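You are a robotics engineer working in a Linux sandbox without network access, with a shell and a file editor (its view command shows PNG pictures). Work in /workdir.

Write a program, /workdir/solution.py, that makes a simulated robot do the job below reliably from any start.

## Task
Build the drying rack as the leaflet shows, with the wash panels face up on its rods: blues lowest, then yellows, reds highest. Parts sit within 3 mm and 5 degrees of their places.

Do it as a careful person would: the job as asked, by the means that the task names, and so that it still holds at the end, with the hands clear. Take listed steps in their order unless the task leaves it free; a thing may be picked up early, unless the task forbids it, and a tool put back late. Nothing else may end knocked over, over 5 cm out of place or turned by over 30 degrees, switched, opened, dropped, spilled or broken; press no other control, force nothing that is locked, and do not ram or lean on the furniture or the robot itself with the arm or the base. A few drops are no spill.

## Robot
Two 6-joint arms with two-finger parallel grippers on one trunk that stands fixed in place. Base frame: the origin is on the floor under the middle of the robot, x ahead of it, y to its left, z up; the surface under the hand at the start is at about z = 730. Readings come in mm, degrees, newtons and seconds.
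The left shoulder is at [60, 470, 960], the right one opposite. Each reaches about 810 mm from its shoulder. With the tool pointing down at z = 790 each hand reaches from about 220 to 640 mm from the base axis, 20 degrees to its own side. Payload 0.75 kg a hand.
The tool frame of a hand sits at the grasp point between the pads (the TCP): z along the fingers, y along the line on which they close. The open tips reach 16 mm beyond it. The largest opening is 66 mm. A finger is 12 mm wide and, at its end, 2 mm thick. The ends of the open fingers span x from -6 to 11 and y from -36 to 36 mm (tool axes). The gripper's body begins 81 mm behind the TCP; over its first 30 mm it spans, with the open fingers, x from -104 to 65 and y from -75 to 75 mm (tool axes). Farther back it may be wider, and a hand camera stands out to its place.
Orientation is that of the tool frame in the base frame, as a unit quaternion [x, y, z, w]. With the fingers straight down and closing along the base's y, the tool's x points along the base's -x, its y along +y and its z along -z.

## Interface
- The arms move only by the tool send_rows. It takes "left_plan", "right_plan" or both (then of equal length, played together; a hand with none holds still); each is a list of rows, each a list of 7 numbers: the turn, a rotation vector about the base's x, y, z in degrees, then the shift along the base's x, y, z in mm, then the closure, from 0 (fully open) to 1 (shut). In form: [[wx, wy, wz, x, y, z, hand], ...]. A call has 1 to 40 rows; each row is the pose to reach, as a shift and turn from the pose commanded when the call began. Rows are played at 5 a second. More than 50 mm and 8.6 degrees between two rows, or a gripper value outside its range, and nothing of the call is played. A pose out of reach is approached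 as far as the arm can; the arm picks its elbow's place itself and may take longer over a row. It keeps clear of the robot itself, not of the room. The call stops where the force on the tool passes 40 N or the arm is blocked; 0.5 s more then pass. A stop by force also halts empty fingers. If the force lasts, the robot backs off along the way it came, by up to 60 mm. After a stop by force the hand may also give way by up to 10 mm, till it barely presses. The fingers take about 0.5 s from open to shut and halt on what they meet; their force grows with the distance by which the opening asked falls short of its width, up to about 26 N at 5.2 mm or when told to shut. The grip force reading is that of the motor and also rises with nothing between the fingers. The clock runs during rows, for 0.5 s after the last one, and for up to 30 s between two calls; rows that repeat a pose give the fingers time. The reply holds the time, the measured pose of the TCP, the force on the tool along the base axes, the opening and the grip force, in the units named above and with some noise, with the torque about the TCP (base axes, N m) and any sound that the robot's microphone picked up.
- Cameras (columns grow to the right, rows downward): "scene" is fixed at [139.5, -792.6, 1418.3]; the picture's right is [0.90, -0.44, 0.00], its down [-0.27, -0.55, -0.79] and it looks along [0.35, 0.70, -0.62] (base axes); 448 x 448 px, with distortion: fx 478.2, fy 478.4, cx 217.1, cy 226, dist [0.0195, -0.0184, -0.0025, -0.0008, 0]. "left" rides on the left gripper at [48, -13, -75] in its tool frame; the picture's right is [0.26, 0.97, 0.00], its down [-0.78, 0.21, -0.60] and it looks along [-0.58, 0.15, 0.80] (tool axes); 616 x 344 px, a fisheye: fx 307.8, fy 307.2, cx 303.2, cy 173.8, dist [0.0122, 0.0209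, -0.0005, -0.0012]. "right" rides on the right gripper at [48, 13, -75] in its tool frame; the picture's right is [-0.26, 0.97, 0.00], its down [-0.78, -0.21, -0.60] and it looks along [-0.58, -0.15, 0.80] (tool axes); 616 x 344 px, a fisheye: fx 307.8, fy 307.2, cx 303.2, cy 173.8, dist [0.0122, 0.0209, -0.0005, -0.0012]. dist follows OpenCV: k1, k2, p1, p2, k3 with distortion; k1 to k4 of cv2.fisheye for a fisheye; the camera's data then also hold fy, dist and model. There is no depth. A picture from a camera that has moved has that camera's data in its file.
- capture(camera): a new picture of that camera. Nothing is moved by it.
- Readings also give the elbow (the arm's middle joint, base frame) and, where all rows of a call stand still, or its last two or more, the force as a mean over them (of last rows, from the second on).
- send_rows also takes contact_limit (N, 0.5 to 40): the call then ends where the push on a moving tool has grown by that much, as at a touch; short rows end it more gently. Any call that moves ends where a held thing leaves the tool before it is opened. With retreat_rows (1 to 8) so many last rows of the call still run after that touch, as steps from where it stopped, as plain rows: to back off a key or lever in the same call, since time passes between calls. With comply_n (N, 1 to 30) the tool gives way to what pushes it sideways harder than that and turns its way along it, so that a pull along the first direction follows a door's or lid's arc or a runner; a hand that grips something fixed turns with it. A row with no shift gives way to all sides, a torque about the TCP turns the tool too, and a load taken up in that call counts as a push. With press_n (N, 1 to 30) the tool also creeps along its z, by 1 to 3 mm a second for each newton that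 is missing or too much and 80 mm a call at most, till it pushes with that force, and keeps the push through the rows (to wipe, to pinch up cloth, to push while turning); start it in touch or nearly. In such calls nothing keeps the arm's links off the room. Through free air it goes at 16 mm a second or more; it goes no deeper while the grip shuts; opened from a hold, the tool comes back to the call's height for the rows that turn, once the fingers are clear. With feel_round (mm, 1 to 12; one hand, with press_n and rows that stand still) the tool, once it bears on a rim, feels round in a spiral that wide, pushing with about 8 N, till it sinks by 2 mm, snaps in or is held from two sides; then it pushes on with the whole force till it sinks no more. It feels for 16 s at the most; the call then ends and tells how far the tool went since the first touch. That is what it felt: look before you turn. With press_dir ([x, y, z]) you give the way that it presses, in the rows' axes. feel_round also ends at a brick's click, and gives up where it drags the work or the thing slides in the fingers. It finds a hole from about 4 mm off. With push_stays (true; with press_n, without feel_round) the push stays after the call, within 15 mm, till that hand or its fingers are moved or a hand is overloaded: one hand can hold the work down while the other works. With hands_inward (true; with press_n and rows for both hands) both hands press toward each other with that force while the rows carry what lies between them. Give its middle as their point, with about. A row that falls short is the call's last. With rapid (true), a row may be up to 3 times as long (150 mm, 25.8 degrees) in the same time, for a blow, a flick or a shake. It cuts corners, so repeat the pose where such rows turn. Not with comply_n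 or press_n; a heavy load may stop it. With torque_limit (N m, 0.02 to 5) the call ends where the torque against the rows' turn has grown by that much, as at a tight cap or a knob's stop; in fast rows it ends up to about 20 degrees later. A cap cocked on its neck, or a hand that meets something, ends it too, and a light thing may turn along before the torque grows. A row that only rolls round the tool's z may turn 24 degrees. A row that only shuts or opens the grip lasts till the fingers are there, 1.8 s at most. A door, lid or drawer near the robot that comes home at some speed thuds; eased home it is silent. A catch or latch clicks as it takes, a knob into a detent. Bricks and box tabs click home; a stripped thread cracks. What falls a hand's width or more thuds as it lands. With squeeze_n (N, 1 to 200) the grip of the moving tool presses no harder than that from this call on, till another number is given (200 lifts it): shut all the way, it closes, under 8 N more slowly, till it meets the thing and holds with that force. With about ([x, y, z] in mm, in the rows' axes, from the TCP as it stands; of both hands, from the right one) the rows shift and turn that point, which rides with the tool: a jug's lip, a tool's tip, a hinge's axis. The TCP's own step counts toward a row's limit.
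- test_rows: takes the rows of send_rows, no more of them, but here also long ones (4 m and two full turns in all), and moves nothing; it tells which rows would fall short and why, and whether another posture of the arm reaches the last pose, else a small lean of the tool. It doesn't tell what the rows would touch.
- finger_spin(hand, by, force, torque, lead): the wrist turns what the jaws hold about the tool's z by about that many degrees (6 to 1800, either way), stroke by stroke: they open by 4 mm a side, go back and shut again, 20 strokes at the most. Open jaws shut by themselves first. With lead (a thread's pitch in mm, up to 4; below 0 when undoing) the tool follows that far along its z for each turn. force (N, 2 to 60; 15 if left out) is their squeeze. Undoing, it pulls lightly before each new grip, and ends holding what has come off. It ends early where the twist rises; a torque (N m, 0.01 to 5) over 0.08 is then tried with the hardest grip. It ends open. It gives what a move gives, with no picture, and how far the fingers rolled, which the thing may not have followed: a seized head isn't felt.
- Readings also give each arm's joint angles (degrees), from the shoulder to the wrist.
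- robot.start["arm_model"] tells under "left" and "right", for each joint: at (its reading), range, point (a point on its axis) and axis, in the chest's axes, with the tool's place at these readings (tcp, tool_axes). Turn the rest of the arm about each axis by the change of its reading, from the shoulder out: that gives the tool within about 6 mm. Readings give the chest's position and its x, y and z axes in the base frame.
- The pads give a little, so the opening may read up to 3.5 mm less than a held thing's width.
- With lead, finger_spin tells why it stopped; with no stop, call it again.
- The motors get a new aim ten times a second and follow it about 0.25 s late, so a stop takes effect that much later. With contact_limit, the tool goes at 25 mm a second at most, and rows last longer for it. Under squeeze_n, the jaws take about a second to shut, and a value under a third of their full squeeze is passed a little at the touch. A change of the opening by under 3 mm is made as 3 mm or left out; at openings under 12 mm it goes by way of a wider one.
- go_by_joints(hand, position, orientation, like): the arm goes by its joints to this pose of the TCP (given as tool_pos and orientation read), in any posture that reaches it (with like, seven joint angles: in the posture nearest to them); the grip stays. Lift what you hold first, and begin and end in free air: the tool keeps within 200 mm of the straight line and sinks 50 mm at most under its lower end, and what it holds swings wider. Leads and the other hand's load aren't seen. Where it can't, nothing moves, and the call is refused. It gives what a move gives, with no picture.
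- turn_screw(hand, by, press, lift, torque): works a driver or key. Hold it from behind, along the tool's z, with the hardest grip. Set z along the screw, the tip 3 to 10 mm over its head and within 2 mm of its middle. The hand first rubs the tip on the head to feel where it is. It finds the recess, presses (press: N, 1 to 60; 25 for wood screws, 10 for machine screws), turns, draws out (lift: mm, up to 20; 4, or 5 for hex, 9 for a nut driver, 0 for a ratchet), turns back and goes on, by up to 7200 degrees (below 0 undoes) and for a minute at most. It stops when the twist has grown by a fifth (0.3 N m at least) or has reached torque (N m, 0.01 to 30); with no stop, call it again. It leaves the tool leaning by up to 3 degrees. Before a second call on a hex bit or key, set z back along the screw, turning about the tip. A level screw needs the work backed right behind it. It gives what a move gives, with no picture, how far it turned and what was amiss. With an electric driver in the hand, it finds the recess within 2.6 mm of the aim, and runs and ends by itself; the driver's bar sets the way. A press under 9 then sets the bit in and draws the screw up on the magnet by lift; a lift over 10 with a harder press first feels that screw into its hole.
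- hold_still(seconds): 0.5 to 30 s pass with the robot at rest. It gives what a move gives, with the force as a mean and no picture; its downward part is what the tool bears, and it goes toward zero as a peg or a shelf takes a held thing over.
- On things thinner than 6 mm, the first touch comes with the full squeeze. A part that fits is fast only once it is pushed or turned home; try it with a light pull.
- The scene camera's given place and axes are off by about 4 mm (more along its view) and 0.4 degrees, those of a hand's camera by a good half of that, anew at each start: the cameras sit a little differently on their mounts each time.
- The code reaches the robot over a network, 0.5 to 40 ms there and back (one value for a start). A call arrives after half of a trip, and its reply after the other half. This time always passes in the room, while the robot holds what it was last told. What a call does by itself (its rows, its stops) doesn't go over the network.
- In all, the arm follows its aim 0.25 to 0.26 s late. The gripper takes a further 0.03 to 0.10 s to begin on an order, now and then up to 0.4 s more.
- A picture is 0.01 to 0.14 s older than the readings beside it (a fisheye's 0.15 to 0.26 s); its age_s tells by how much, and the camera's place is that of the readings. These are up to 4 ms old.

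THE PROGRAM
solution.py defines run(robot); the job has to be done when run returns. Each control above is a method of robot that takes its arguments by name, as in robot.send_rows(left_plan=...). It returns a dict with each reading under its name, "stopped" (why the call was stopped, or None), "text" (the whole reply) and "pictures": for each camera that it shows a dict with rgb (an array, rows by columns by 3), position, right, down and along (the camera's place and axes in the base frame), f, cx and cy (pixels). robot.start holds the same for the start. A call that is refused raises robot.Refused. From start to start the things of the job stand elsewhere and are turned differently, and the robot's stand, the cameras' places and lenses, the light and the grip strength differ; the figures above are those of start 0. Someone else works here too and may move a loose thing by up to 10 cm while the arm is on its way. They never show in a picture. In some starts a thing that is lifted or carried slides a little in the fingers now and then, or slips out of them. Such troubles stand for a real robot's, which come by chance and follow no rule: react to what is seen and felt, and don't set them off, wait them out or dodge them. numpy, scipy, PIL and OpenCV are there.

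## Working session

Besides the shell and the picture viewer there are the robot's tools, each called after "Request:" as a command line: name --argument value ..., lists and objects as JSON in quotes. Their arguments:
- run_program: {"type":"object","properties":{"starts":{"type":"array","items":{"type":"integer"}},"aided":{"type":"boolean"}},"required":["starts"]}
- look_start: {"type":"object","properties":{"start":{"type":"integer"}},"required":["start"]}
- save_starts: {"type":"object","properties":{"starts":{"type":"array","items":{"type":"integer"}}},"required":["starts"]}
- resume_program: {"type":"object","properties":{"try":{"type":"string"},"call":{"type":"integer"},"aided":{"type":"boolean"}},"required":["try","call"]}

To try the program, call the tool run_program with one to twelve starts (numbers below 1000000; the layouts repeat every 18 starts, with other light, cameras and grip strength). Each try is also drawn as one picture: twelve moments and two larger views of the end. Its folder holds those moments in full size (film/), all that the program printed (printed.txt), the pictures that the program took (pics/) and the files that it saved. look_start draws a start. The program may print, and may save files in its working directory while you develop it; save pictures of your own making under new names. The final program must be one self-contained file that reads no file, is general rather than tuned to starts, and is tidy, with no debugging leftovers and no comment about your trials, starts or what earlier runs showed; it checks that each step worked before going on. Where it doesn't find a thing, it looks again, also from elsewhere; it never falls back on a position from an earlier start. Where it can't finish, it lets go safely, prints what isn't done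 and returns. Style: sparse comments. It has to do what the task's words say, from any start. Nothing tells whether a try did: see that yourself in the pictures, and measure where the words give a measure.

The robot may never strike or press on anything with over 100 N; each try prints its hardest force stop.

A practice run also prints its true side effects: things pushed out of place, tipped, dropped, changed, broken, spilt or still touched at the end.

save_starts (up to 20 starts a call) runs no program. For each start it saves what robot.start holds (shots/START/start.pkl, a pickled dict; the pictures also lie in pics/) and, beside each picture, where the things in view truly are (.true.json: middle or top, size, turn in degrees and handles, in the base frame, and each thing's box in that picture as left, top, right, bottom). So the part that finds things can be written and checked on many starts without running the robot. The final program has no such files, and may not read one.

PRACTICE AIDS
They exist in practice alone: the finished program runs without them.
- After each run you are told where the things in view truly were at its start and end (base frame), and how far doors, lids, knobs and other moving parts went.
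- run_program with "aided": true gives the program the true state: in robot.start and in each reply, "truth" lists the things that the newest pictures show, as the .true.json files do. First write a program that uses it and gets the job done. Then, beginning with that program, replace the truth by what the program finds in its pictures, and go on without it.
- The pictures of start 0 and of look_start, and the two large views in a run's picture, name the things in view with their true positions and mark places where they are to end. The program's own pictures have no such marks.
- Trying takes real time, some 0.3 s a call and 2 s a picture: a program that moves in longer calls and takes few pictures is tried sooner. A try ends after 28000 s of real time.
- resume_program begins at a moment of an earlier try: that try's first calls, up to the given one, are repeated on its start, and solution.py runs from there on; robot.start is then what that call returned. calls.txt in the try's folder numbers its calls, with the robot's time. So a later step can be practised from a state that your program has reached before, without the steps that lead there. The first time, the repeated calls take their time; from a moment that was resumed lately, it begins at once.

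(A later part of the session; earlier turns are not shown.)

```bash
cd /workdir && cat s/a_geo.py s/b_kin.py s/c_shapes.py s/d_view.py
```

```text
"""Builds the drying rack: looks the table over, then moves one part at a time and checks it."""
import functools
import itertools

import cv2
import numpy as np
from scipy import fft
from scipy.linalg import block_diag
from scipy.ndimage import gaussian_filter1d
from scipy.optimize import linear_sum_assignment
from scipy.spatial.transform import Rotation

X, Y, Z = np.eye(3)
DOWN = np.diag([-1.0, 1.0, -1.0])
TABLE_Z = 730.0
norm = np.linalg.norm


# ---------------------------------------------------------------- geometry (mm, degrees)

def rot(vec):
    return Rotation.from_rotvec(vec, degrees=True).as_matrix()


def rotvec(R):
    return Rotation.from_matrix(R).as_rotvec(degrees=True)


def pose(p=(0, 0, 0), R=np.eye(3)):
    T = np.eye(4)
    T[:3, :3], T[:3, 3] = R, p
    return T


def inv(T):
    return pose(-T[:3, :3].T @ T[:3, 3], T[:3, :3].T)


def apply(T, P):
    return np.asarray(P, float) @ np.swapaxes(T[..., :3, :3], -1, -2) + T[..., None, :3, 3]


def unit(v):
    return v / np.maximum(norm(v, axis=-1, keepdims=True), 1e-9)


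def angle(a, b):
    return np.degrees(np.arccos(np.clip((unit(a) * unit(b)).sum(-1), -1, 1)))


def shifted(T, d):
    T = T.copy()
    T[..., :3, 3] += d
    return T


def nudged(T, d):
    """T shifted by d[:3] and turned about its own origin by d[3:], in the outer axes."""
    return pose(T[:3, 3] + d[:3], rot(d[3:]) @ T[:3, :3])


def raised(T, height):
    return shifted(T, Z * height)


def about(point, turn):
    """The motion that turns about this point."""
    return pose(point, rot(turn)) @ pose(-np.asarray(point))


def gap(A, B):
    """The nudge that takes B to A."""
    return np.r_[A[:3, 3] - B[:3, 3], rotvec(A[:3, :3] @ B[:3, :3].T)]


def grid(*axes):
    return np.stack(np.meshgrid(*axes, indexing='ij'), -1).reshape(-1, len(axes)).astype(float)


def span(low, high, step):
    return np.linspace(low, high, int(np.ceil(abs(high - low) / step)) + 1)


def wrapped(degrees):
    return (degrees + 180) % 360 - 180


def hand_pose(p, yaw=0, tilt=0, lean=0):
    return pose(p, rot(Z * yaw) @ rot(X * lean) @ rot(-Y * tilt) @ DOWN)


class Chain:
    """Kinematics of one arm, elbow up."""

    def __init__(self, model, chest):
        used = [j for j, axis in enumerate(model['axis']) if np.any(axis)]
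        shoulder, elbow, wrist = np.array(model['point'])[used][[1, 2, 4]]
        self.range = np.array(model['range'])[used]
        self.shoulder = shoulder + chest
        self.upper, self.fore, self.hand = norm(elbow - shoulder), norm(wrist - elbow), norm(model['tcp'] - wrist)
        self.crook = model['at'][used[2]] - angle(elbow - shoulder, wrist - elbow)
        self.reach = self.upper + self.fore

    def links(self, q):
        turn, up, fore, roll, bend, spin = rot(
            [Z * q[0], Y * (q[1] + self.crook), Y * (q[1] + q[2]), Z * q[3], Y * q[4], Z * q[5]])
        fore = turn @ fore
        R = fore @ roll @ bend @ spin
        elbow = self.shoulder + self.upper * (turn @ up)[:, 2]
        wrist = elbow + self.fore * fore[:, 2]
        axes = [Z, turn[:, 1], turn[:, 1], fore[:, 2], fore @ roll[:, 1], R[:, 2]]
        points = [self.shoulder, self.shoulder, elbow, wrist, wrist, wrist]
        return pose(wrist + self.hand * R[:, 2], R), np.array(axes), np.array(points)

    def forward(self, q):
        return self.links(q)[0]

    def jacobian(self, q, at):
        _, axes, points = self.links(q)
        return np.c_[np.radians(np.cross(axes, at - points)), axes].T

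    def wrist(self, T):
        return T[..., :3, 3] - self.hand * T[..., :3, 2] - self.shoulder

    def solve(self, T):
        """Joint angles for one pose or many; beyond reach, those of the stretched arm."""
        w, a, b = self.wrist(T), self.upper, self.fore
        d = np.clip(norm(w, axis=-1), 50, self.reach - 0.01)
        turn = np.arctan2(w[..., 1], w[..., 0])
        slope = np.arctan2(np.hypot(w[..., 0], w[..., 1]), w[..., 2])
        up = slope - np.arccos((a * a + d * d - b * b) / (2 * a * d)) - np.radians(self.crook)
        fore = slope + np.arccos((b * b + d * d - a * a) / (2 * b * d))
        F = Rotation.from_euler('ZY', np.c_[turn.ravel(), fore.ravel()]).as_matrix().reshape(*d.shape, 3, 3)
        R = np.swapaxes(F, -1, -2) @ T[..., :3, :3]
        return np.degrees(np.stack([turn, up, fore - up, np.arctan2(R[..., 1, 2], R[..., 0, 2]),
                                    np.arccos(np.clip(R[..., 2, 2], -1, 1)),
                                    np.arctan2(R[..., 2, 1], -R[..., 2, 0])], -1))


# ---------------------------------------------------------------- shapes: long along x, origin at the bottom (a rod: on its axis)

class Shape:
    """Boxes for hiding and collisions; edge samples (point, tangent, two face normals) for the pictures."""

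    def __init__(self, name, boxes, edges=(), rounds=(), pegs=(), step=4.0, tone=0, slop=0.0, contrast=1.0):
        self.name, self.tone, self.slop, self.contrast = name, tone, slop, np.array(contrast)
        self.rounds = list(rounds) + list(pegs)
        self.body = np.array(boxes, float)
        self.boxes = np.array(list(boxes) + [(p - [r, r, 0], q + [r, r, 1.5]) for p, q, r in pegs], float)
        self.low, self.high = self.body[:, 0].min(0), self.body[:, 1].max(0)
        self.middle, self.radius = (self.low + self.high) / 2, norm(self.high - self.low) / 2 + 6
        self.step = step
        self.samples = np.array([(point, unit(q - p), n1, n2) for p, q, n1, n2 in edges
                                 for point in along(p, q, step)]).reshape(-1, 4, 3)
        point, tangent, n1, n2 = self.samples.transpose(1, 0, 2)
        self.top = np.stack([point, tangent, n1 + n2 - Z])[:, point[:, 2] > self.high[2] - 0.01]
        self.wire = np.array([(point, X, Y, -Y) for p, q, _ in rounds for point in along(p, q, step)]) if rounds else self.samples
        self.corners = np.array([grid(*box.T) for box in self.boxes])

    def skin(self):
        return np.vstack([box_points(*box, 9) for box in self.boxes])

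    def outline(self, eye):
        """Points, tangents and outward directions (zero at creases) of the edges that face the eye."""
        point, tangent, n1, n2 = self.samples.transpose(1, 0, 2)
        front1, front2 = ((eye - point) * n1).sum(1) > 0, ((eye - point) * n2).sum(1) > 0
        found = [np.stack([point, tangent, (n1 + n2) * (front1 != front2)[:, None]], 1)[front1 | front2]]
        for p, q, r in self.rounds:
            axis = unit(q - p)
            view = eye - p - axis * ((eye - p) @ axis)
            sine = min(r / (norm(view) + 1e-6), 0.99)
            points = along(p, q, self.step)
            for side in (-1, 1):
                out = unit(view) * sine + side * np.cross(axis, unit(view)) * np.sqrt(1 - sine ** 2)
                found.append(np.stack(np.broadcast_arrays(points + r * out, axis, out), 1))
        return np.vstack(found).transpose(1, 0, 2)


def along(p, q, step):
    n = max(1, round(norm(q - p) / step))
    return p + (q - p) * ((np.arange(n) + 0.8) / (n + 0.6))[:, None]


def box_points(low, high, step):
    points = grid(*[span(a, b, step) for a, b in zip(low, high)])
    return points[((points == low) | (points == high)).any(1)]


def prism_edges(profile, half):
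    """Edges of an anticlockwise x-z profile drawn out along y."""
    corners = np.insert(np.array(profile, float), 1, 0, axis=1)
    ends = np.roll(corners, -1, 0)
    normals = unit(np.cross(Y, ends - corners))
    edges = [(p + side * half * Y, q + side * half * Y, n, side * Y)
             for p, q, n in zip(corners, ends, normals) for side in (-1, 1)]
    return edges + [(p - half * Y, p + half * Y, n, m) for p, n, m in zip(corners, normals, np.roll(normals, 1, 0))]


def ring_edges(centre, axis, radius, count):
    spoke = unit(np.cross(axis, Y))
    corners = [centre + radius * rot(axis * a) @ spoke for a in np.linspace(0, 360, count + 1)]
    return [(p, q, axis, unit(p + q - 2 * centre)) for p, q in zip(corners, corners[1:])]


def block(name, x, y, z, feet=0, marks=(), **more):
    edges = prism_edges([(-x, feet), (x, feet), (x, z), (-x, z)], y)
    return Shape(name, [((-x, -y, 0), (x, y, z))], edges + list(marks), **more)


def peg(x, y, z):
    return np.array([x, y, z]), np.array([x, y, z + PEG_HEIGHT - 1.5]), 4.0


def side_shape():
    top, floor, inner, outer = SIDE_HEIGHT, SIDE_HEIGHT - NOTCH_DEPTH, NOTCH_X - 5.5, NOTCH_X + 5.5
    right = [(65, 0), (65, top), (outer, top), (outer, floor), (inner, floor), (inner, top)]
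    boxes = [((-65, -8, 0), (65, 8, floor))]
    boxes += [((a, -8, floor - 1), (b, 8, top)) for a, b in ((-65, -outer), (-inner, inner), (outer, 65))]
    return Shape('side', boxes, prism_edges(right + [(-x, z) for x, z in right[::-1]], 8),
                 pegs=[peg(x, 0, top) for x in (-PEG_X, PEG_X)])


def rod_shape():
    ends = [X * x for x in (-106, 106)]
    rims = ring_edges(ends[0], -X, 4.7, 24) + ring_edges(ends[1], X, 4.7, 24)
    return Shape('rod', [((-106, -4.3, -4.3), (106, 4.3, 4.3))], rims, rounds=[(*ends, 4.4)], slop=0.9, contrast=(0.75, 0.62))


def toward_margin(points):
    """For points on the edges of a panel's face: the way to its white margin."""
    on_rim = (np.abs(points[:, :2]) > PANEL.high[:2] - 0.1).any(1)
    return points * [1, 1, 0] * (np.where(on_rim, -1, 1) * (points[:, 2] > PANEL_HEIGHT - 0.1))[:, None]


MAT_HEIGHT, BASE_HEIGHT, SIDE_HEIGHT, CAP_HEIGHT, PANEL_HEIGHT, PEG_HEIGHT = 12.0, 17.5, 36.0, 18.0, 3.0, 10.0
PEG_X, NOTCH_X, NOTCH_DEPTH, ROD_RADIUS, STACK_Y, PANEL_Y = 52.0, 28.0, 11.0, 5.0, 90.0, 36.0
MAT_Z = TABLE_Z + MAT_HEIGHT
MAT = block('mat', 164, 429, MAT_HEIGHT, step=10, tone=-1)
BASE = block('base', 70, 110, BASE_HEIGHT, feet=2, step=5, tone=1,
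             pegs=[peg(x, y, BASE_HEIGHT) for x in (-PEG_X, PEG_X) for y in (-STACK_Y, STACK_Y)])
SIDE, ROD, CAP = side_shape(), rod_shape(), block('cap', 65, 8, CAP_HEIGHT)
PAINT = np.insert([(-54.5, -22.4), (45.5, -22.4), (45.5, 22.4), (-54.5, 22.4)], 2, PANEL_HEIGHT, axis=1)
PANEL = block('panel', 58, 26, PANEL_HEIGHT, marks=[(p, q, Z, Z) for p, q in zip(PAINT, np.roll(PAINT, -1, 0))])
LEAFLET_WIDTH, LEAFLET_LEAN = 420, 22.0
LEAFLET = Shape('leaflet', [((np.tan(np.radians(LEAFLET_LEAN)) * z - 12, -LEAFLET_WIDTH / 2 - 15, 0), (240, LEAFLET_WIDTH / 2 + 15, z))
                            for z in range(20, 300, 20)])
BODY = Shape('body', [((0, -700, 0), (183, 700, 841))])
# What rods and panels first lie on, and how high it holds them.
STANDS = {ROD: (Shape('cradles', [((x - 7, -11, -11), (x + 7, 11, 0)) for x in (-80, 80)]), 6.5),
          PANEL: (Shape('bars', [((x - 5, -28, -10), (x + 5, 28, 0)) for x in (-38, 38)]), 10.0)}

# Cross-sections of a finger: z, x from, x to, and y from, y to beyond half the opening.
FINGER = np.array([(16.5, -3.5, 9.5, 0, 2), (-30, -20, 20, 3, 22.5), (-45, -25, 24, 4, 27.5),
                   (-58, -29, 30, 4.5, 30.5), (-76, -29, 29, 4.5, 32)])


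def finger_points(opening, step, grow=0.0):
    """Points round each cross-section: finger, section, point, xyz."""
    z = span(FINGER[0, 0], FINGER[-1, 0], step)
    x0, x1, y0, y1 = [np.interp(-z, -FINGER[:, 0], FINGER[:, k])[:, None] + grow * (-1) ** k for k in range(1, 5)]
    u, v = np.array([p for p in grid(span(0, 1, 0.2), span(0, 1, 0.34)) if 0 in p or 1 in p]).T
    points = np.stack(np.broadcast_arrays(x0 + u * (x1 - x0), opening / 2 + y0 + v * (y1 - y0), z[:, None] + grow), -1)
    return np.stack([points, points * [1, -1, 1]])


@functools.lru_cache(None)
def hand_points(opening):
    fingers = finger_points(opening, 8).reshape(-1, 3)
    fingers = fingers[np.unique(np.round(fingers / [7, 5, 1]), axis=0, return_index=True)[1]]
    tips = grid(span(*FINGER[0, 1:3], 7), np.outer([-1, 1], [opening / 2, opening / 2 + 2]).ravel(), [TIP[2]])
    return np.vstack([tips, fingers, HAND_SKIN])


TIP, PADS, LENS, SIGHT = np.array([(3, 0, 16.5), (3, 0, 11.5), (48, -13, -75), (-0.58, 0, 0.81)])
HAND = np.array([((-30, -76, -110), (30, 76, -72)), ((40, -25, -93), (66, 25, -69)),
                 ((-112, -22, -150), (-40, 22, -89)), ((-45, -45, -230), (45, 45, -110))], float)
HAND_SKIN = np.vstack([box_points(*box, step) for box, step in zip(HAND, (15, 13, 20, 30))])
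# ---------------------------------------------------------------- pictures

# Doubt about a pose: along and about x, y and z, or else as six nudges.
LEVEL, RESTING, IN_NOTCH = (3, 3, 0.05, 0.05, 0.05, 3), (2, 2, 0.4, 0.3, 0.3, 1.5), (0.3, 0.01, 0.1, 0.05, 0.05, 0.1)
FREE = (4, 4, 3, 3, 3, 3)
# How far from its slot a part may seem to lie, so that it truly is within 3 mm.
LEEWAY = {SIDE: 2.5, CAP: 2.5, PANEL: 2.5, ROD: 2.1}


class Thing:
    """Something on the table, on the base or in a hand, whose pose the pictures refine."""

    def __init__(self, shape, T, doubt=LEVEL):
        self.shape, self.local, self.doubt = shape, T, doubt
        self.offset = np.zeros(6)
        self.holder = self.colour = None
        self.since, self.tries, self.leeway = 0, 0, LEEWAY.get(shape)

    @property
    def T(self):
        return self.holder.T @ self.local if self.holder else self.local

    @property
    def middle(self):
        return apply(self.T, self.shape.middle)[0]

    def set(self, T, holder=None):
        self.local, self.holder, self.offset = inv(holder.T) @ T if holder else T, holder, np.zeros(6)

    def nudge(self, d):
        self.local = nudged(self.local, d)


class View:
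    """One picture of a hand camera, with the arm's posture."""

    def __init__(self, arm, picture, number):
        self.arm, self.q, self.number = arm, arm.q, number
        self.f, self.c = np.array([picture['f'], picture['fy']]), np.array([picture['cx'], picture['cy']])
        self.dist = picture['dist']
        axes = rot(rotvec(np.stack([picture['right'], picture['down'], picture['along']], 1)))
        self.mount = inv(arm.chain.forward(self.q)) @ pose(picture['position'], axes)
        self.slack, self.offset, self.doubt = np.zeros(6), np.zeros(6), np.repeat([0.4, 0.12], 3)
        image = cv2.GaussianBlur(picture['rgb'].astype(np.float32), (0, 0), 0.8)
        self.image = (image * 256).astype(np.uint16)
        self.size = np.array(image.shape[1::-1])
        self.clear = np.ones(image.shape[:2], np.uint8)
        lens = inv(self.mount @ arm.mount_error())
        fingers = finger_points(arm.opening, 3, grow=arm.blur)
        fingers[..., 1] += np.sign(fingers[..., 1]) * 0.16 * np.maximum(fingers[..., 0] - 10, 0)
        for finger in fingers:
            for piece in np.concatenate([finger[1:], finger[:-1]], 1):
                seen = apply(lens, piece)
                if seen[:, 2].max() > 0:
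                    cv2.fillConvexPoly(self.clear, cv2.convexHull(self.project(seen).astype(np.int32)), 0)

    def nudge(self, d):
        self.slack = self.slack + d

    def tool(self):
        return nudged(self.arm.calibrated(self.q), self.slack)

    def camera(self):
        return self.tool() @ self.mount @ self.arm.mount_error()

    def project(self, P):
        r = np.hypot(P[..., 0], P[..., 1]) + 1e-9
        a = np.arctan2(r, P[..., 2])
        b, k = np.minimum(a * a, 2.5), self.dist
        return P[..., :2] * (a * (1 + b * (k[0] + b * (k[1] + b * (k[2] + b * k[3])))) / r)[..., None] * self.f + self.c

    def rays(self, uv):
        flat = cv2.fisheye.undistortPoints(((uv - self.c) / self.f).reshape(1, -1, 2), np.eye(3), np.array(self.dist[:4]))
        return unit(np.insert(flat.reshape(uv.shape), 2, 1, axis=-1))

    def pixel(self, uv):
        u = np.clip(uv + 0.5, 0, self.size - 1).astype(np.intp)
        return u[..., 1], u[..., 0]

    def shows(self, uv):
        return ((uv > 2) & (uv < self.size - 3)).all(-1) & (self.clear[self.pixel(uv)] > 0)

    def sample(self, uv):
        uv = uv.astype(np.float32)
        return cv2.remap(self.image, uv, None, cv2.INTER_LINEAR, borderMode=cv2.BORDER_REPLICATE).astype(np.float32) / 256

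    def match(self, uv, normal, reach, tone, greed):
        """Distance along each normal to the likeliest edge (NaN for none); a tone asks for a light or dark inside."""
        step = max(0.5, reach / 10)
        s = np.arange(-reach - 2 * step, reach + 2.01 * step, step)
        line = uv[:, None] + normal[:, None] * s[:, None]
        profile = sum(self.sample(line + k * normal[:, None, ::-1] * [1, -1]) for k in (-1.5, 0, 1.5)) / 3
        change = profile[:, 2:] - profile[:, :-2]
        slope = norm(change, axis=2) * (tone[:, None] * change.sum(2) <= 0)
        before, here, after = slope[:, :-2], slope[:, 1:-1], slope[:, 2:]
        peak = (here >= before) & (here > after) & (here > 2 + 0.02 * profile[:, 2:-2].max(2))
        peak &= self.shows(line[:, 2:-2])
        score = peak * here ** greed * np.exp(-(s[2:-2] / reach) ** 2)
        best = np.arange(len(uv)), score.argmax(1)
        bend = np.minimum(before[best] - 2 * here[best] + after[best], -1e-6)
        distance = s[2:-2][best[1]] + step * (before[best] - after[best]) / (2 * bend)
        return np.where(score[best] > 0, distance, np.nan)


class Edges:
    """The edges of a thing that a view should show."""

    def __init__(self, view, thing, others, top_only=False):
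        self.view, self.thing = view, thing
        camera, T = view.camera(), placed(thing, view)
        eye, lens = camera[:3, 3], inv(camera)
        point, tangent, out = thing.shape.top if top_only else thing.shape.outline(apply(inv(T), eye)[0])
        point, tangent, out = apply(T, point), tangent @ T[:3, :3].T, out @ T[:3, :3].T
        keep = view.shows(view.project(apply(lens, point)))
        blockers = {thing, *others} if thing.shape is SIDE else {*others} - {thing}
        keep[keep] = ~hidden(view, eye, point[keep], blockers)
        self.point, seen = point[keep], apply(lens, point[keep])
        self.uv = view.project(seen)
        self.flow = np.stack([view.project(seen + 0.1 * axis) - self.uv for axis in camera[:3, :3]], 2) * 10
        self.normal = unit(np.einsum('nij,nj->ni', self.flow, tangent[keep]))[:, ::-1] * [1, -1]
        self.pull = np.einsum('ni,nij->nj', self.normal, self.flow)
        # Close to the lens, distances count in larger units than pixels.
        scale = np.where((self.pull * out[keep]).sum(1) < 0, -1, 1) * np.maximum(norm(self.pull, axis=1) / 2.8, 1)
        self.normal, self.pull = self.normal * scale[:, None], self.pull / scale[:, None]
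        self.lengthwise = np.abs(tangent[keep] @ T[:3, 0]) > 0.9
        self.slop = thing.shape.slop * norm(self.pull, axis=1) * self.lengthwise
        self.tone, self.greed = np.full(len(self), thing.shape.tone * top_only), 1.0 if top_only else 0.5
        if thing.shape is PANEL:
            self.tone = -np.sign((self.pull * (toward_margin(apply(inv(T), self.point)) @ T[:3, :3].T)).sum(1))

    def __len__(self):
        return len(self.point)

    def match(self, reach):
        return self.view.match(self.uv, self.normal, reach + self.slop.mean(), self.tone, self.greed)

    def hits(self):
        return np.abs(self.match(2.5)) < 1.1 + self.slop if len(self) else np.zeros(0, bool)

    def jacobian(self, origin):
        """Pixels along the normals for a nudge of the thing about the origin."""
        return np.c_[self.pull, np.radians(np.cross(self.point - origin, self.pull))]


def placed(thing, view):
    return view.tool() @ thing.local if view and thing.holder is view.arm else thing.T


def hidden(view, eye, points, things):
    covered = np.zeros(len(points), bool)
    rays = points - eye
    length = (rays * rays).sum(1)
    for thing in things:
        if view and thing.since > view.number:
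            continue
        T = placed(thing, view)
        middle = T[:3, :3] @ thing.shape.middle + T[:3, 3] - eye
        share = np.clip(rays @ middle / length, 0, 1)
        near = np.flatnonzero(norm(rays * share[:, None] - middle, axis=1) < thing.shape.radius)
        if len(near):
            inset = np.array([1, -1])[:, None] * (0.2 if thing.shape is not MAT else 1.5)
            cuts = (thing.shape.body + inset - (eye - T[:3, 3]) @ T[:3, :3]) / (rays[near] @ T[:3, :3] + 1e-9)[:, None, None]
            enter, leave = cuts.min(2).max(2), cuts.max(2).min(2)
            covered[near] |= ((enter < leave) & (enter < 1) & (leave > 0)).any(1)
    return covered


def in_sight(view, thing):
    camera = view.camera()
    middle = apply(inv(camera) @ placed(thing, view), thing.shape.middle)[0]
    distance = norm(middle)
    return (thing.since <= view.number and distance < 330 + thing.shape.radius
            and (distance < thing.shape.radius or angle(middle, Z) < 66 + np.degrees(np.arcsin(thing.shape.radius / distance))))


def adjust(unknowns, views, things, others, reaches):
    """Fits the unknowns (arms, views, things) to the things' edges in the views, with a narrowing reach in pixels."""
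    pairs = [(view, thing) for view in views for thing in things if in_sight(view, thing)]
    spread = block_diag(*[u.doubt if np.ndim(u.doubt) == 2 else np.diag(u.doubt) for u in unknowns])
    prior = np.linalg.inv(spread.T @ spread)
    ends = np.cumsum([len(u.offset) for u in unknowns])
    slot = {u: np.arange(end - len(u.offset), end) for u, end in zip(unknowns, ends)}
    for reach in reaches:
        information, push = prior.copy(), -prior @ np.concatenate([u.offset for u in unknowns])
        for view, thing in pairs:
            edges = Edges(view, thing, others, top_only=reach > 6 and thing.shape.tone != 0)
            blocks = [(slot[u], J) for u, J in sensitivities(edges) if u in slot] if len(edges) > 5 else []
            if not blocks:
                continue
            distance = edges.match(reach)
            good, scale = np.isfinite(distance), max(0.6, reach / 4) + edges.slop
            group = edges.lengthwise[good].astype(int)
            weight = 1 / (scale ** 2 + distance ** 2)[good] / (1 + np.bincount(group, minlength=2)[group] / 20)
            index, J = np.concatenate([b[0] for b in blocks]), np.hstack([b[1][good] for b in blocks])
            information[np.ix_(index, index)] += (J.T * weight) @ J
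            push[index] += (J.T * weight) @ distance[good]
        step = np.linalg.solve(information, push)
        for u in unknowns:
            u.nudge(step[slot[u]])
            u.offset = u.offset + step[slot[u]]


def sensitivities(edges):
    view, thing, arm = edges.view, edges.thing, edges.view.arm
    tool, camera = view.tool(), view.camera()
    own = edges.jacobian(placed(thing, view)[:3, 3])
    if thing.holder is arm:
        return [(thing, own @ np.kron(np.eye(2), tool[:3, :3]))]
    hand = -edges.jacobian(tool[:3, 3])
    joints = hand @ arm.chain.jacobian(view.q + arm.error[:6], tool[:3, 3] - arm.error[6:9])
    mount = -edges.jacobian(camera[:3, 3]) @ np.kron(np.eye(2), camera[:3, :3])
    blocks = [(view, hand), (arm, np.c_[joints, hand[:, :3], mount])]
    if thing.holder:
        below = thing.holder.T
        return blocks + [(thing, own @ np.kron(np.eye(2), below[:3, :3])), (thing.holder, edges.jacobian(below[:3, 3]))]
    return blocks + [(thing, own)]


def support(thing, views, others):
    """The shares of a thing's lengthwise and crosswise edges that the views bear out, and how many they show."""
    hits, counts = np.zeros(2), np.zeros(2)
    for edges in (Edges(view, thing, others) for view in views if in_sight(view, thing)):
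        hit = edges.hits()
        hits += hit[edges.lengthwise].sum(), hit[~edges.lengthwise].sum()
        counts += edges.lengthwise.sum(), (~edges.lengthwise).sum()
    return (hits / thing.shape.contrast + 1) / (counts + 2), counts


def evidence(thing, views, others):
    """How much of the pictures speaks for a pose; edges that fall on each other count once."""
    total = 0
    for edges in (Edges(view, thing, others) for view in views if in_sight(view, thing)):
        cells, hit = (edges.uv // 5) @ [1, 1000], edges.hits()
        total += len(set(cells[hit])) - 0.5 * len(set(cells[~hit]))
    return total
```

```bash
cd /workdir && cat s/e_find.py s/f_arm.py
```

```text
# ---------------------------------------------------------------- finding things

AREA = np.array([(150.0, -660.0), (860.0, 740.0)])
UPRIGHT, LYING, FACE_DOWN = np.eye(3), rot(X * 90), rot(X * 180)
# How a top looks from above: weight of its edges, then brightness + j saturation inside and around it.
LOOKS = {BASE: (0.2, 1 - 2j, -1 - 2j), MAT: (1, -1j, 1j), PANEL: (1, 0.5 + 0.25j, -0.4),
         SIDE: (1, 0.3 + 0.3j, -0.3), CAP: (1, -0.3 + 0.6j, 0), ROD: (1, 0.6 - 0.6j, -0.6)}


def line_map(image):
    """Thin lines as complex numbers of their doubled direction, about equally strong whatever their contrast."""
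    doubled = -((cv2.Sobel(image, cv2.CV_32F, 1, 0) - 1j * cv2.Sobel(image, cv2.CV_32F, 0, 1)) ** 2).sum(2)
    strength = np.sqrt(np.abs(doubled)) / (30 + image.max(2))
    ridge = np.maximum(strength - cv2.GaussianBlur(strength, (0, 0), 1.5), 0)
    lines = doubled / (np.abs(doubled) + 1e-6) * ridge ** 2 / (ridge ** 2 + 0.15 ** 2)
    return cv2.GaussianBlur(lines.real, (0, 0), 0.8) + 1j * cv2.GaussianBlur(lines.imag, (0, 0), 0.8)


def overlay(views, plane, xs, ys, known):
    """Lines and colours of all views, laid over each other on a plane, without the known things."""
    total = np.zeros((3, len(xs), len(ys)), np.complex64)
    for view in views:
        camera = view.camera()
        *foot, drop = apply(inv(plane), camera[:3, 3])[0]
        i, j = (slice(*np.searchsorted(axis, at + max(1.6 * drop, 300) * np.array([-1, 1]))) for axis, at in zip((xs, ys), foot))
        points = apply(plane, np.stack(np.broadcast_arrays(xs[i, None], ys[j], 0), -1))
        if min(points.shape) < 3 or drop < 30:
            continue
        seen = apply(inv(camera), points)
        uv = view.project(seen)
        shown = view.shows(uv)
        shown[shown] = ~hidden(view, camera[:3, 3], points[shown] * 1.05 - camera[:3, 3] * 0.05, known)
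        weight = cv2.erode(shown.astype(np.float32), None) * drop ** 2 * 4e4 / (seen * seen).sum(-1) ** 2
        patch = view.sample(uv)
        bright = patch.max(2) + 1
        colour = bright / 255 - 0.5 + 1j * (0.7 - patch.min(2) / bright)
        total[:, i, j] += weight * np.stack([line_map(patch), colour, np.ones_like(colour)])
    return total[:2] / (total[2].real + 0.08)


def pattern(shape, R, top, cell):
    """Points and weights of the top of a shape that rests turned by R."""
    point, tangent, out = (a @ R.T for a in shape.outline(R.T @ (Z * 1e5 + [1, 1, 0])))
    keep = (np.abs(point[:, 2] - top) < 1) & (np.abs(tangent[:, 2]) < 0.1)
    point, tangent, out = point[keep, :2], tangent[keep] @ [1, 1j, 0], unit(out[keep, :2])
    rim = out.any(1)
    edge, inner, outer = LOOKS[shape]
    inset = {BASE: 20, PANEL: 8}.get(shape, 2 * cell)
    bands = np.vstack([point[rim] - inset * out[rim], point[rim] + inset * out[rim]])
    return ((point @ [1, 1j], -edge * tangent ** 2 / len(point)),
            (bands @ [1, 1j], np.repeat([inner, outer], rim.sum()) / rim.sum()))


def proposals(shape, R, floor, views, count, area=AREA, cell=5.0, known=()):
    """The likeliest level poses of a shape turned by R and resting at that height, best first, with their scores."""
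    heights = shape.body.reshape(-1, 3) @ R[2] if shape is not ROD else np.array([-ROD_RADIUS, 0])
    maps = overlay(views, pose(Z * (floor + np.ptp(heights))), *(np.arange(*ends, cell) for ends in area.T), known)
    size = [fft.next_fast_len(n + 30) for n in maps.shape[1:]]
    spectra, patterns = fft.fft2(maps, size), pattern(shape, R, heights.max(), cell)
    best, best_yaw = np.full(size, -9, np.float32), np.zeros(size, np.float32)
    whole = 180 if R is UPRIGHT and shape is not PANEL else 360
    for yaw in np.arange(-90, whole - 90, min(3, 100 * cell / shape.radius)):
        turn, kernels = np.exp(1j * np.radians(yaw)), np.zeros_like(spectra)
        for kernel, (points, weights), factor in zip(kernels, patterns, (turn ** 2, 1)):
            cells = np.round(points * turn / cell)
            np.add.at(kernel, (cells.real.astype(int) % size[0], cells.imag.astype(int) % size[1]), weights * factor)
        score = fft.ifft2((spectra * fft.fft2(kernels).conj()).sum(0)).real
        best_yaw[score > best] = yaw
        best = np.maximum(best, score)
    peaks = np.argwhere(best == cv2.dilate(best, np.ones((9, 9))))
    peaks = peaks[np.argsort(-best[tuple(peaks.T)])[:count]]
    return [(best[i, j], pose((*area[0] + [i * cell, j * cell], floor - heights.min()), rot(Z * best_yaw[i, j]) @ R))
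            for i, j in peaks]


class Sketch:
    """The straight edges in a view that no known thing explains, each as the rays to its ends."""

    def __init__(self, view, known):
        self.view, self.camera = view, view.camera()
        image = np.sqrt(view.image).astype(np.uint8)
        found = [cv2.createLineSegmentDetector(scale=1, quant=1).detect(image[..., k].copy())[0] for k in (0, 2)]
        ends = np.vstack([lines.reshape(-1, 2, 2) for lines in found if lines is not None])
        lengths = norm(ends[:, 1] - ends[:, 0], axis=1)
        ends = ends[[k for k in np.argsort(lengths) if lengths[k] > 8]]
        points = np.linspace(ends[:, 0], ends[:, 1], 7, axis=1)[:, 1:-1]
        fresh = view.shows(points)
        for edges in (Edges(view, thing, known) for thing in known if in_sight(view, thing)):
            normal, apart = unit(edges.normal), points[:, :, None] - edges.uv
            parallel = np.abs(unit(ends[:, 1] - ends[:, 0]) @ normal.T) < 0.15
            close = (np.abs((apart * normal).sum(3)) < 2 + 5 * edges.slop) & (norm(apart, axis=3) < 2 * edges.thing.shape.step)
            fresh &= ~(close & parallel[:, None]).any(2)
        ends = ends[fresh.mean(1) > 0.5]
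        self.rays = view.rays(ends) @ self.camera[:3, :3].T
        self.normals = unit(np.cross(self.rays[:, 0], self.rays[:, 1]))
        self.map = np.zeros(image.shape, np.float32)
        for (a, b), normal in zip(np.round(ends).astype(int).tolist(), self.normals):
            cv2.line(self.map, a, b, normal.tolist(), 3)

    def score(self, points, tangents, weights=1):
        """How much the picture speaks for edges through these points."""
        rays = points - self.camera[:3, 3]
        uv, across = self.view.project(rays @ self.camera[:3, :3]), np.cross(unit(rays), tangents)
        length = norm(across, axis=-1)
        hit = np.abs((self.map[self.view.pixel(uv)] * across).sum(-1)) > 0.99 * length
        return ((hit - 0.2) * length * weights * self.view.shows(uv)).sum(-1)

    def meet(self, other):
        """Where the ends of each edge here lie on the plane of each edge of the other sketch."""
        eye = self.camera[:3, 3]
        depth = other.normals @ (other.camera[:3, 3] - eye) / (self.rays @ other.normals.T + 1e-9)
        return eye + self.rays[:, None] * np.clip(depth, 0, 2000).transpose(0, 2, 1)[..., None]


def space_lines(sketches, area, longest, known):
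    """The ends of the straight edges over an area, and off the known things, that the sketches agree on best."""
    found = [np.zeros((0, 2, 3))]
    for a, b in itertools.combinations(sketches, 2):
        if norm((a.camera - b.camera)[:3, 3]) < 320:
            ends = np.concatenate([a.meet(b), b.meet(a).swapaxes(0, 1)], 2)
            good = ((ends > np.r_[area[0], TABLE_Z - 3]) & (ends < np.r_[area[1], MAT_Z + 190])).all((2, 3))
            ends, way = ends[good], np.cross(a.normals[:, None], b.normals)[good]
            at = (ends * unit(way)[:, None]).sum(2)
            shared = np.ptp(at[:, :2], axis=1) + np.ptp(at[:, 2:], axis=1) - np.ptp(at, axis=1)
            good = (norm(way, axis=1) > 0.15) & (shared > 12) & (np.ptp(at, axis=1) < longest + 8)
            found.append(np.take_along_axis(ends[good], at[good].argsort(1)[:, [0, 3], None], 1))
    ends = np.vstack(found)
    ends = ends[ends[..., 2].max(1) > TABLE_Z + 5]
    for thing in known:
        ends = ends[~inside(apply(inv(thing.T), ends.reshape(-1, 3)), thing.shape.body, 1.5).reshape(-1, 2).all(1)]
    points, way = np.linspace(ends[:, 0], ends[:, 1], 12, axis=1), ends[:, 1:] - ends[:, :1]
    scores = sum(sketch.score(points, unit(way)) for sketch in sketches) * norm(way[:, 0], axis=1) ** 0.5
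    best = []
    while len(best) < 40 and scores.max(initial=0) > 0:
        best.append(ends[scores.argmax()])
        p, q = best[-1]
        scores *= norm(np.cross(ends - p, unit(q - p)), axis=2).max(1) > 2.5
        scores *= np.where(norm(ends.mean(1) - (p + q) / 2, axis=1) < 60, 0.85, 1)
    return best


def leaning_poses(shape, views, area, known):
    """The likeliest poses of a shape however it lies: each has a long edge on a line that several views show."""
    def best(poses, wire, count):
        points, tangents, total = apply(poses, wire[:, 0]), wire[:, 1] @ poses[:, :3, :3].swapaxes(1, 2), np.zeros(len(poses))
        for sketch in sketches:
            if norm(sketch.camera[:3, 3] - poses[0, :3, 3]) < 350:
                to_eye = (sketch.camera[:3, 3] - poses[:, None, :3, 3]) @ poses[:, :3, :3] - wire[:, 0]
                total += sketch.score(points, tangents, (to_eye[:, :, None] * wire[:, 2:]).sum(3).max(2) > 0)
        return total.max(), poses[np.argsort(-total)[:count]]

    sketches, found = [Sketch(view, known) for view in views], []
    long = shape.wire[np.abs(shape.wire[:, 1, 0]) > 0.9]
    turns = np.array([pose(R=rot(X * roll)) @ pose((0, -y, -z))
                      for roll in range(0, 360, 4) for y, z in np.unique(long[:, 0, 1:], axis=0)])
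    for p, q in space_lines(sketches, area, 2 * shape.high[0], known):
        way, half = unit(q - p), norm(q - p) / 2
        side = unit(np.cross(Z + 1e-3, way))
        frame = pose((p + q) / 2, np.stack([way, side, np.cross(way, side)], 1))
        rolled = best(frame @ turns, long[np.abs(long[:, 0, 0]) < half + 10][::3], 4)[1]
        slides = np.array([pose(X * x) for x in span(half - shape.high[0] - 4, shape.high[0] - half + 4, 2)])
        found.append(best((rolled[:, None] @ slides).reshape(-1, 4, 4), shape.wire[::2], 1))
    return [poses[0] for _, poses in sorted(found, key=lambda entry: -entry[0])[:10]]


def fit(thing, starts, doubt, views, others, reaches=(6, 4, 3, 2)):
    """Fits a thing from each of the starts (in its holder's frame) and keeps the best, the first at a tie."""
    results = []
    for start in starts:
        thing.local, thing.offset, thing.doubt = start, np.zeros(6), doubt
        adjust([thing], views, [thing], others, reaches)
        score = evidence(thing, views, others) if len(starts) > 1 else 0
        results.append((score + (0.1 * abs(score) + 2) * (not results), thing.local))
    thing.local, thing.offset = max(results, key=lambda result: result[0])[1], np.zeros(6)
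    return support(thing, views, others)[0]


def on_pegs(T):
    """Starts for a side or a cap that has missed the pegs under it, with both ends or with one."""
    return ([shifted(T, Z * PEG_HEIGHT + T[:3, 0] * miss) for miss in (0, -3.5, 3.5)]
            + [raised(T, PEG_HEIGHT - 4) @ pose(R=rot(Y * pitch)) for pitch in (-4.5, 4.5)])


def rod_offset(T, views, others):
    """How far a rod lies along its axis from T, by where its gleam ends; None if no view shows an end squarely."""
    shifts, total, weights = span(-12, 12, 0.25), 0, 0
    for view, end in itertools.product(views, (-1, 1)):
        camera = view.camera()
        eye = apply(inv(T), camera[:3, 3])[0] - end * ROD.high[0] * X
        spokes = rot(X * span(-70, 70, 10)[:, None]) @ unit(eye * [0, 1, 1])
        points = apply(T, end * (ROD.high[0] + shifts)[:, None, None] * X + 4.8 * spokes)
        uv = view.project(apply(inv(camera), points))
        shown = view.shows(uv) & ~hidden(view, camera[:3, 3], points.reshape(-1, 3), others).reshape(len(shifts), -1)
        stripes = shown[np.abs(shifts + 1) < 5].all(0)
        if stripes.sum() > 10 and 78 < angle(eye, end * X) < 125 and norm(eye) < 290:
            strip = view.sample(uv)[:, stripes]
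            strip -= strip.mean(1, keepdims=True)
            gleam = strip[np.abs(shifts + 5) < 1].mean(0)
            likeness = (strip * gleam).mean((1, 2)) / ((gleam ** 2).mean() + 15 ** 2)
            fading = np.clip(np.pad(likeness[:-6] - likeness[6:], 3), 0, 0.6) * (shifts > -5)
            total, weights = total + fading[::end], weights + likeness[np.abs(shifts + 5) < 1].mean()
    return shifts[gaussian_filter1d(total, 4).argmax()] if weights > 0.6 else None


def fit_roll(cap, views, others):
    """Finds which way up a cap is: its edges tell the broad faces from the narrow ones, dark spots show its holes."""
    def darkness(turn):
        T, found = cap.T @ turn, []
        for view, x in itertools.product(views, (-PEG_X, PEG_X)):
            camera, points = view.camera(), apply(T, np.outer([x, x - 8, x + 8], X))
            uv = view.project(apply(inv(camera), points))
            if (angle(camera[:3, 3] - points[0], -T[:3, 2]) < 69 and view.shows(uv).all()
                    and not hidden(view, camera[:3, 3], points, others).any()):
                hole, *face = view.sample(uv[None])[0].sum(1) + 1
                found.append(np.clip(0.75 - hole / min(face), -0.25, 0.4))
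        return np.mean(found or 0)

    fit(cap, [cap.local, cap.local @ about(CAP.middle, X * 90)], (2, 2, 1, 0.5, 0.5, 1.5), views, others)
    cap.local = cap.local @ max(np.eye(4), about(CAP.middle, X * 180), key=darkness)


def paint_hue(panel, views, others):
    """The hue of a panel's wash, from its least bleached pictures."""
    points, colours = apply(panel.T, grid(span(-45, 35, 10), span(-15, 15, 10), [PANEL_HEIGHT])), []
    for view in views:
        if in_sight(view, panel):
            camera = view.camera()
            uv = view.project(apply(inv(camera), points))
            colours += list(view.sample(uv[None])[0][view.shows(uv) & ~hidden(view, camera[:3, 3], points, others)])
    colours = np.array(sorted(colours, key=sum) or [np.zeros(3)])
    return cv2.cvtColor(colours[:len(colours) // 2 + 1].mean(0, dtype=np.float32)[None, None], cv2.COLOR_RGB2HSV)[0, 0, 0]


# ---------------------------------------------------------------- the arms

WIDE = 66.0
LAG = np.array([0.25, 0.55, 0.45, 0.15, 0.2, 0.15])
SWING = np.array([1.0, 2.5, 2.0, 1.2, 1.2, 1.2])


class Halted(Exception):
    """A move was stopped before its end."""

    def __init__(self, arm, reason):
        super().__init__(reason)
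        self.arm = arm


class Arm:
    """One arm. All poses are true ones: the readings as corrected by the pictures."""

    def __init__(self, robot, name, side):
        self.robot, self.name, self.side = robot, name, side
        self.chain = Chain(robot.start['arm_model'][name], robot.start['chest position'])
        # Errors of the six joints, of the shoulder's place and of the camera's mount.
        self.error, self.offset = np.zeros(15), np.zeros(15)
        self.doubt = np.repeat([1, 2.5, 4, 2, 0.25], [3, 3, 2, 4, 3])
        self.slack, self.blur, self.asked, self.overrun = np.zeros(6), 3.0, WIDE, 0.3
        self.load = None
        self.note(robot.start)
        self.restart()

    def note(self, reply):
        R = Rotation.from_quat(reply[self.name + '_orientation']).as_matrix()
        self.q = self.chain.solve(pose(reply[self.name + '_tool_pos'], R))
        self.opening = reply[self.name + '_opening']

    def nudge(self, d):
        self.error = self.error + d

    def calibrated(self, q):
        return shifted(self.chain.forward(q + self.error[:6]), self.error[6:9])

    def mount_error(self):
        return pose(self.error[9:12], rot(self.error[12:]))

    def pose_at(self, q):
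        return nudged(self.calibrated(q), self.slack)

    @property
    def T(self):
        return self.pose_at(self.q)

    @property
    def meant(self):
        return self.pose_at(self.goal)

    def joints(self, T):
        T = shifted(T, -self.slack[:3] - self.error[6:9])
        T[..., :3, :3] = rot(-self.slack[3:]) @ T[..., :3, :3]
        return self.chain.solve(T) - self.error[:6]

    def strain(self, T):
        """The cost of holding the tool at these poses; infinite out of reach."""
        q, stretch = self.joints(T), norm(self.chain.wrist(shifted(T, -self.error[6:9])), axis=-1)
        room = np.minimum(q - self.chain.range[:, 0], self.chain.range[:, 1] - q).min(-1)
        fine = (room > 3) & (stretch < self.chain.reach - 8) & (stretch > 230) & (q[..., 4] > 12)
        cost = (np.maximum(stretch - 540, 0) / 32) ** 2 + (angle(T[..., :3, 2], -Z) / 25) ** 2
        cost += (q[..., 3] / 90) ** 2 + (np.maximum(30 - q[..., 4], 0) / 14) ** 2 + np.abs(q[..., 5] / 130) ** 3
        return np.where(fine, cost, np.inf)

    def within_reach(self, T):
        wrist = self.chain.wrist(shifted(T, -self.error[6:9]))
        spare = np.sqrt((self.chain.reach - 10) ** 2 - wrist[2] ** 2) - norm(wrist[:2])
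        return shifted(T, unit(wrist * [1, 1, 0]) * min(spare, 0))

    def line(self, A, B, step):
        d = gap(B, A)
        count = int(max(norm(d[:3]), 5 * norm(d[3:])) / step) + 1
        return [self.joints(nudged(A, d * (k + 1) / count)) for k in range(count)]

    def arc(self, a, b, step):
        coarse = [self.chain.forward(q) for q in np.linspace(a, b, 7)]
        d = np.array([gap(A, B) for A, B in zip(coarse, coarse[1:])])
        length = 6 * max(norm(d[:, :3], axis=1).max(), 5 * norm(d[:, 3:], axis=1).max())
        return list(np.linspace(a, b, int(max(length, 4 * np.abs(b - a).max()) / step) + 2)[1:])

    def play(self, path):
        """Goes through the joint targets, leading each joint by its friction."""
        aims, origin = [], self.aim
        for q in path:
            self.way = np.where(np.abs(q - self.goal) > 0.01, np.sign(q - self.goal), self.way)
            last, self.goal, self.aim = self.aim, q, self.chain.forward(q + LAG * self.way)
            step = gap(self.aim, last)
            count = int(max(norm(step[:3]) / 48, norm(step[3:]) / 8.3)) + 1
            aims += [nudged(last, step * (k + 1) / count) for k in range(count)]
        for start in range(0, len(aims), 40):
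            rows = [[*np.roll(gap(aim, origin), 3).tolist(), 1 - self.asked / WIDE] for aim in aims[start:start + 40]]
            reply = self.robot.send_rows(**{self.name + '_plan': rows})
            self.note(reply)
            origin = aims[start + len(rows) - 1]
            if reply['stopped']:
                self.restart()
                raise Halted(self, reply['stopped'])

    def restart(self):
        """Takes the command to be where the arm is."""
        self.goal, self.aim, self.way = self.q, self.chain.forward(self.q), np.zeros(6)

    def learn(self, share=1.0):
        """After a move through free air: leads the next ones by what this one missed, and returns that."""
        miss = gap(self.meant, self.T)
        self.aim = nudged(self.aim, -share * miss)
        if norm(miss) > 25:
            self.restart()
        return miss

    def slide(self, T, step):
        self.play(self.line(self.meant, T, step) + [self.joints(T)])

    def settle(self, T, tolerance, safe=lambda: True):
        """Comes down to a pose with every joint sliding, while that is safe and until they happen to stick close to it."""
        q = self.joints(T)
        travel = self.joints(raised(T, -15)) - q
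        start = q - np.where(travel < -0.01, -1, 1) * np.maximum(np.abs(travel), SWING)
        start -= travel * max(0, 1 - (self.pose_at(start) - T)[2, 3] / 15)
        held_up = 0
        for attempt in range(10):
            if not safe():
                return False
            self.play(self.arc(self.goal, start, 15) + list(np.linspace(start, q, 7)) + [q] * 2)
            miss = self.learn(1 / min(attempt + 1, 3))
            log('  settle', miss)  # dev
            held_up = held_up + 1 if miss[2] < -2.5 or norm(miss) > 10 else 0
            if norm(miss * [1, 1, 0.25, 0.5, 0.5, 1]) < tolerance * (1 + attempt / 8) or held_up == 3:
                break
        return True

    def grip(self, opening, rows):
        self.asked = float(np.clip(opening, 0, WIDE))
        self.play([self.goal] * rows)
```

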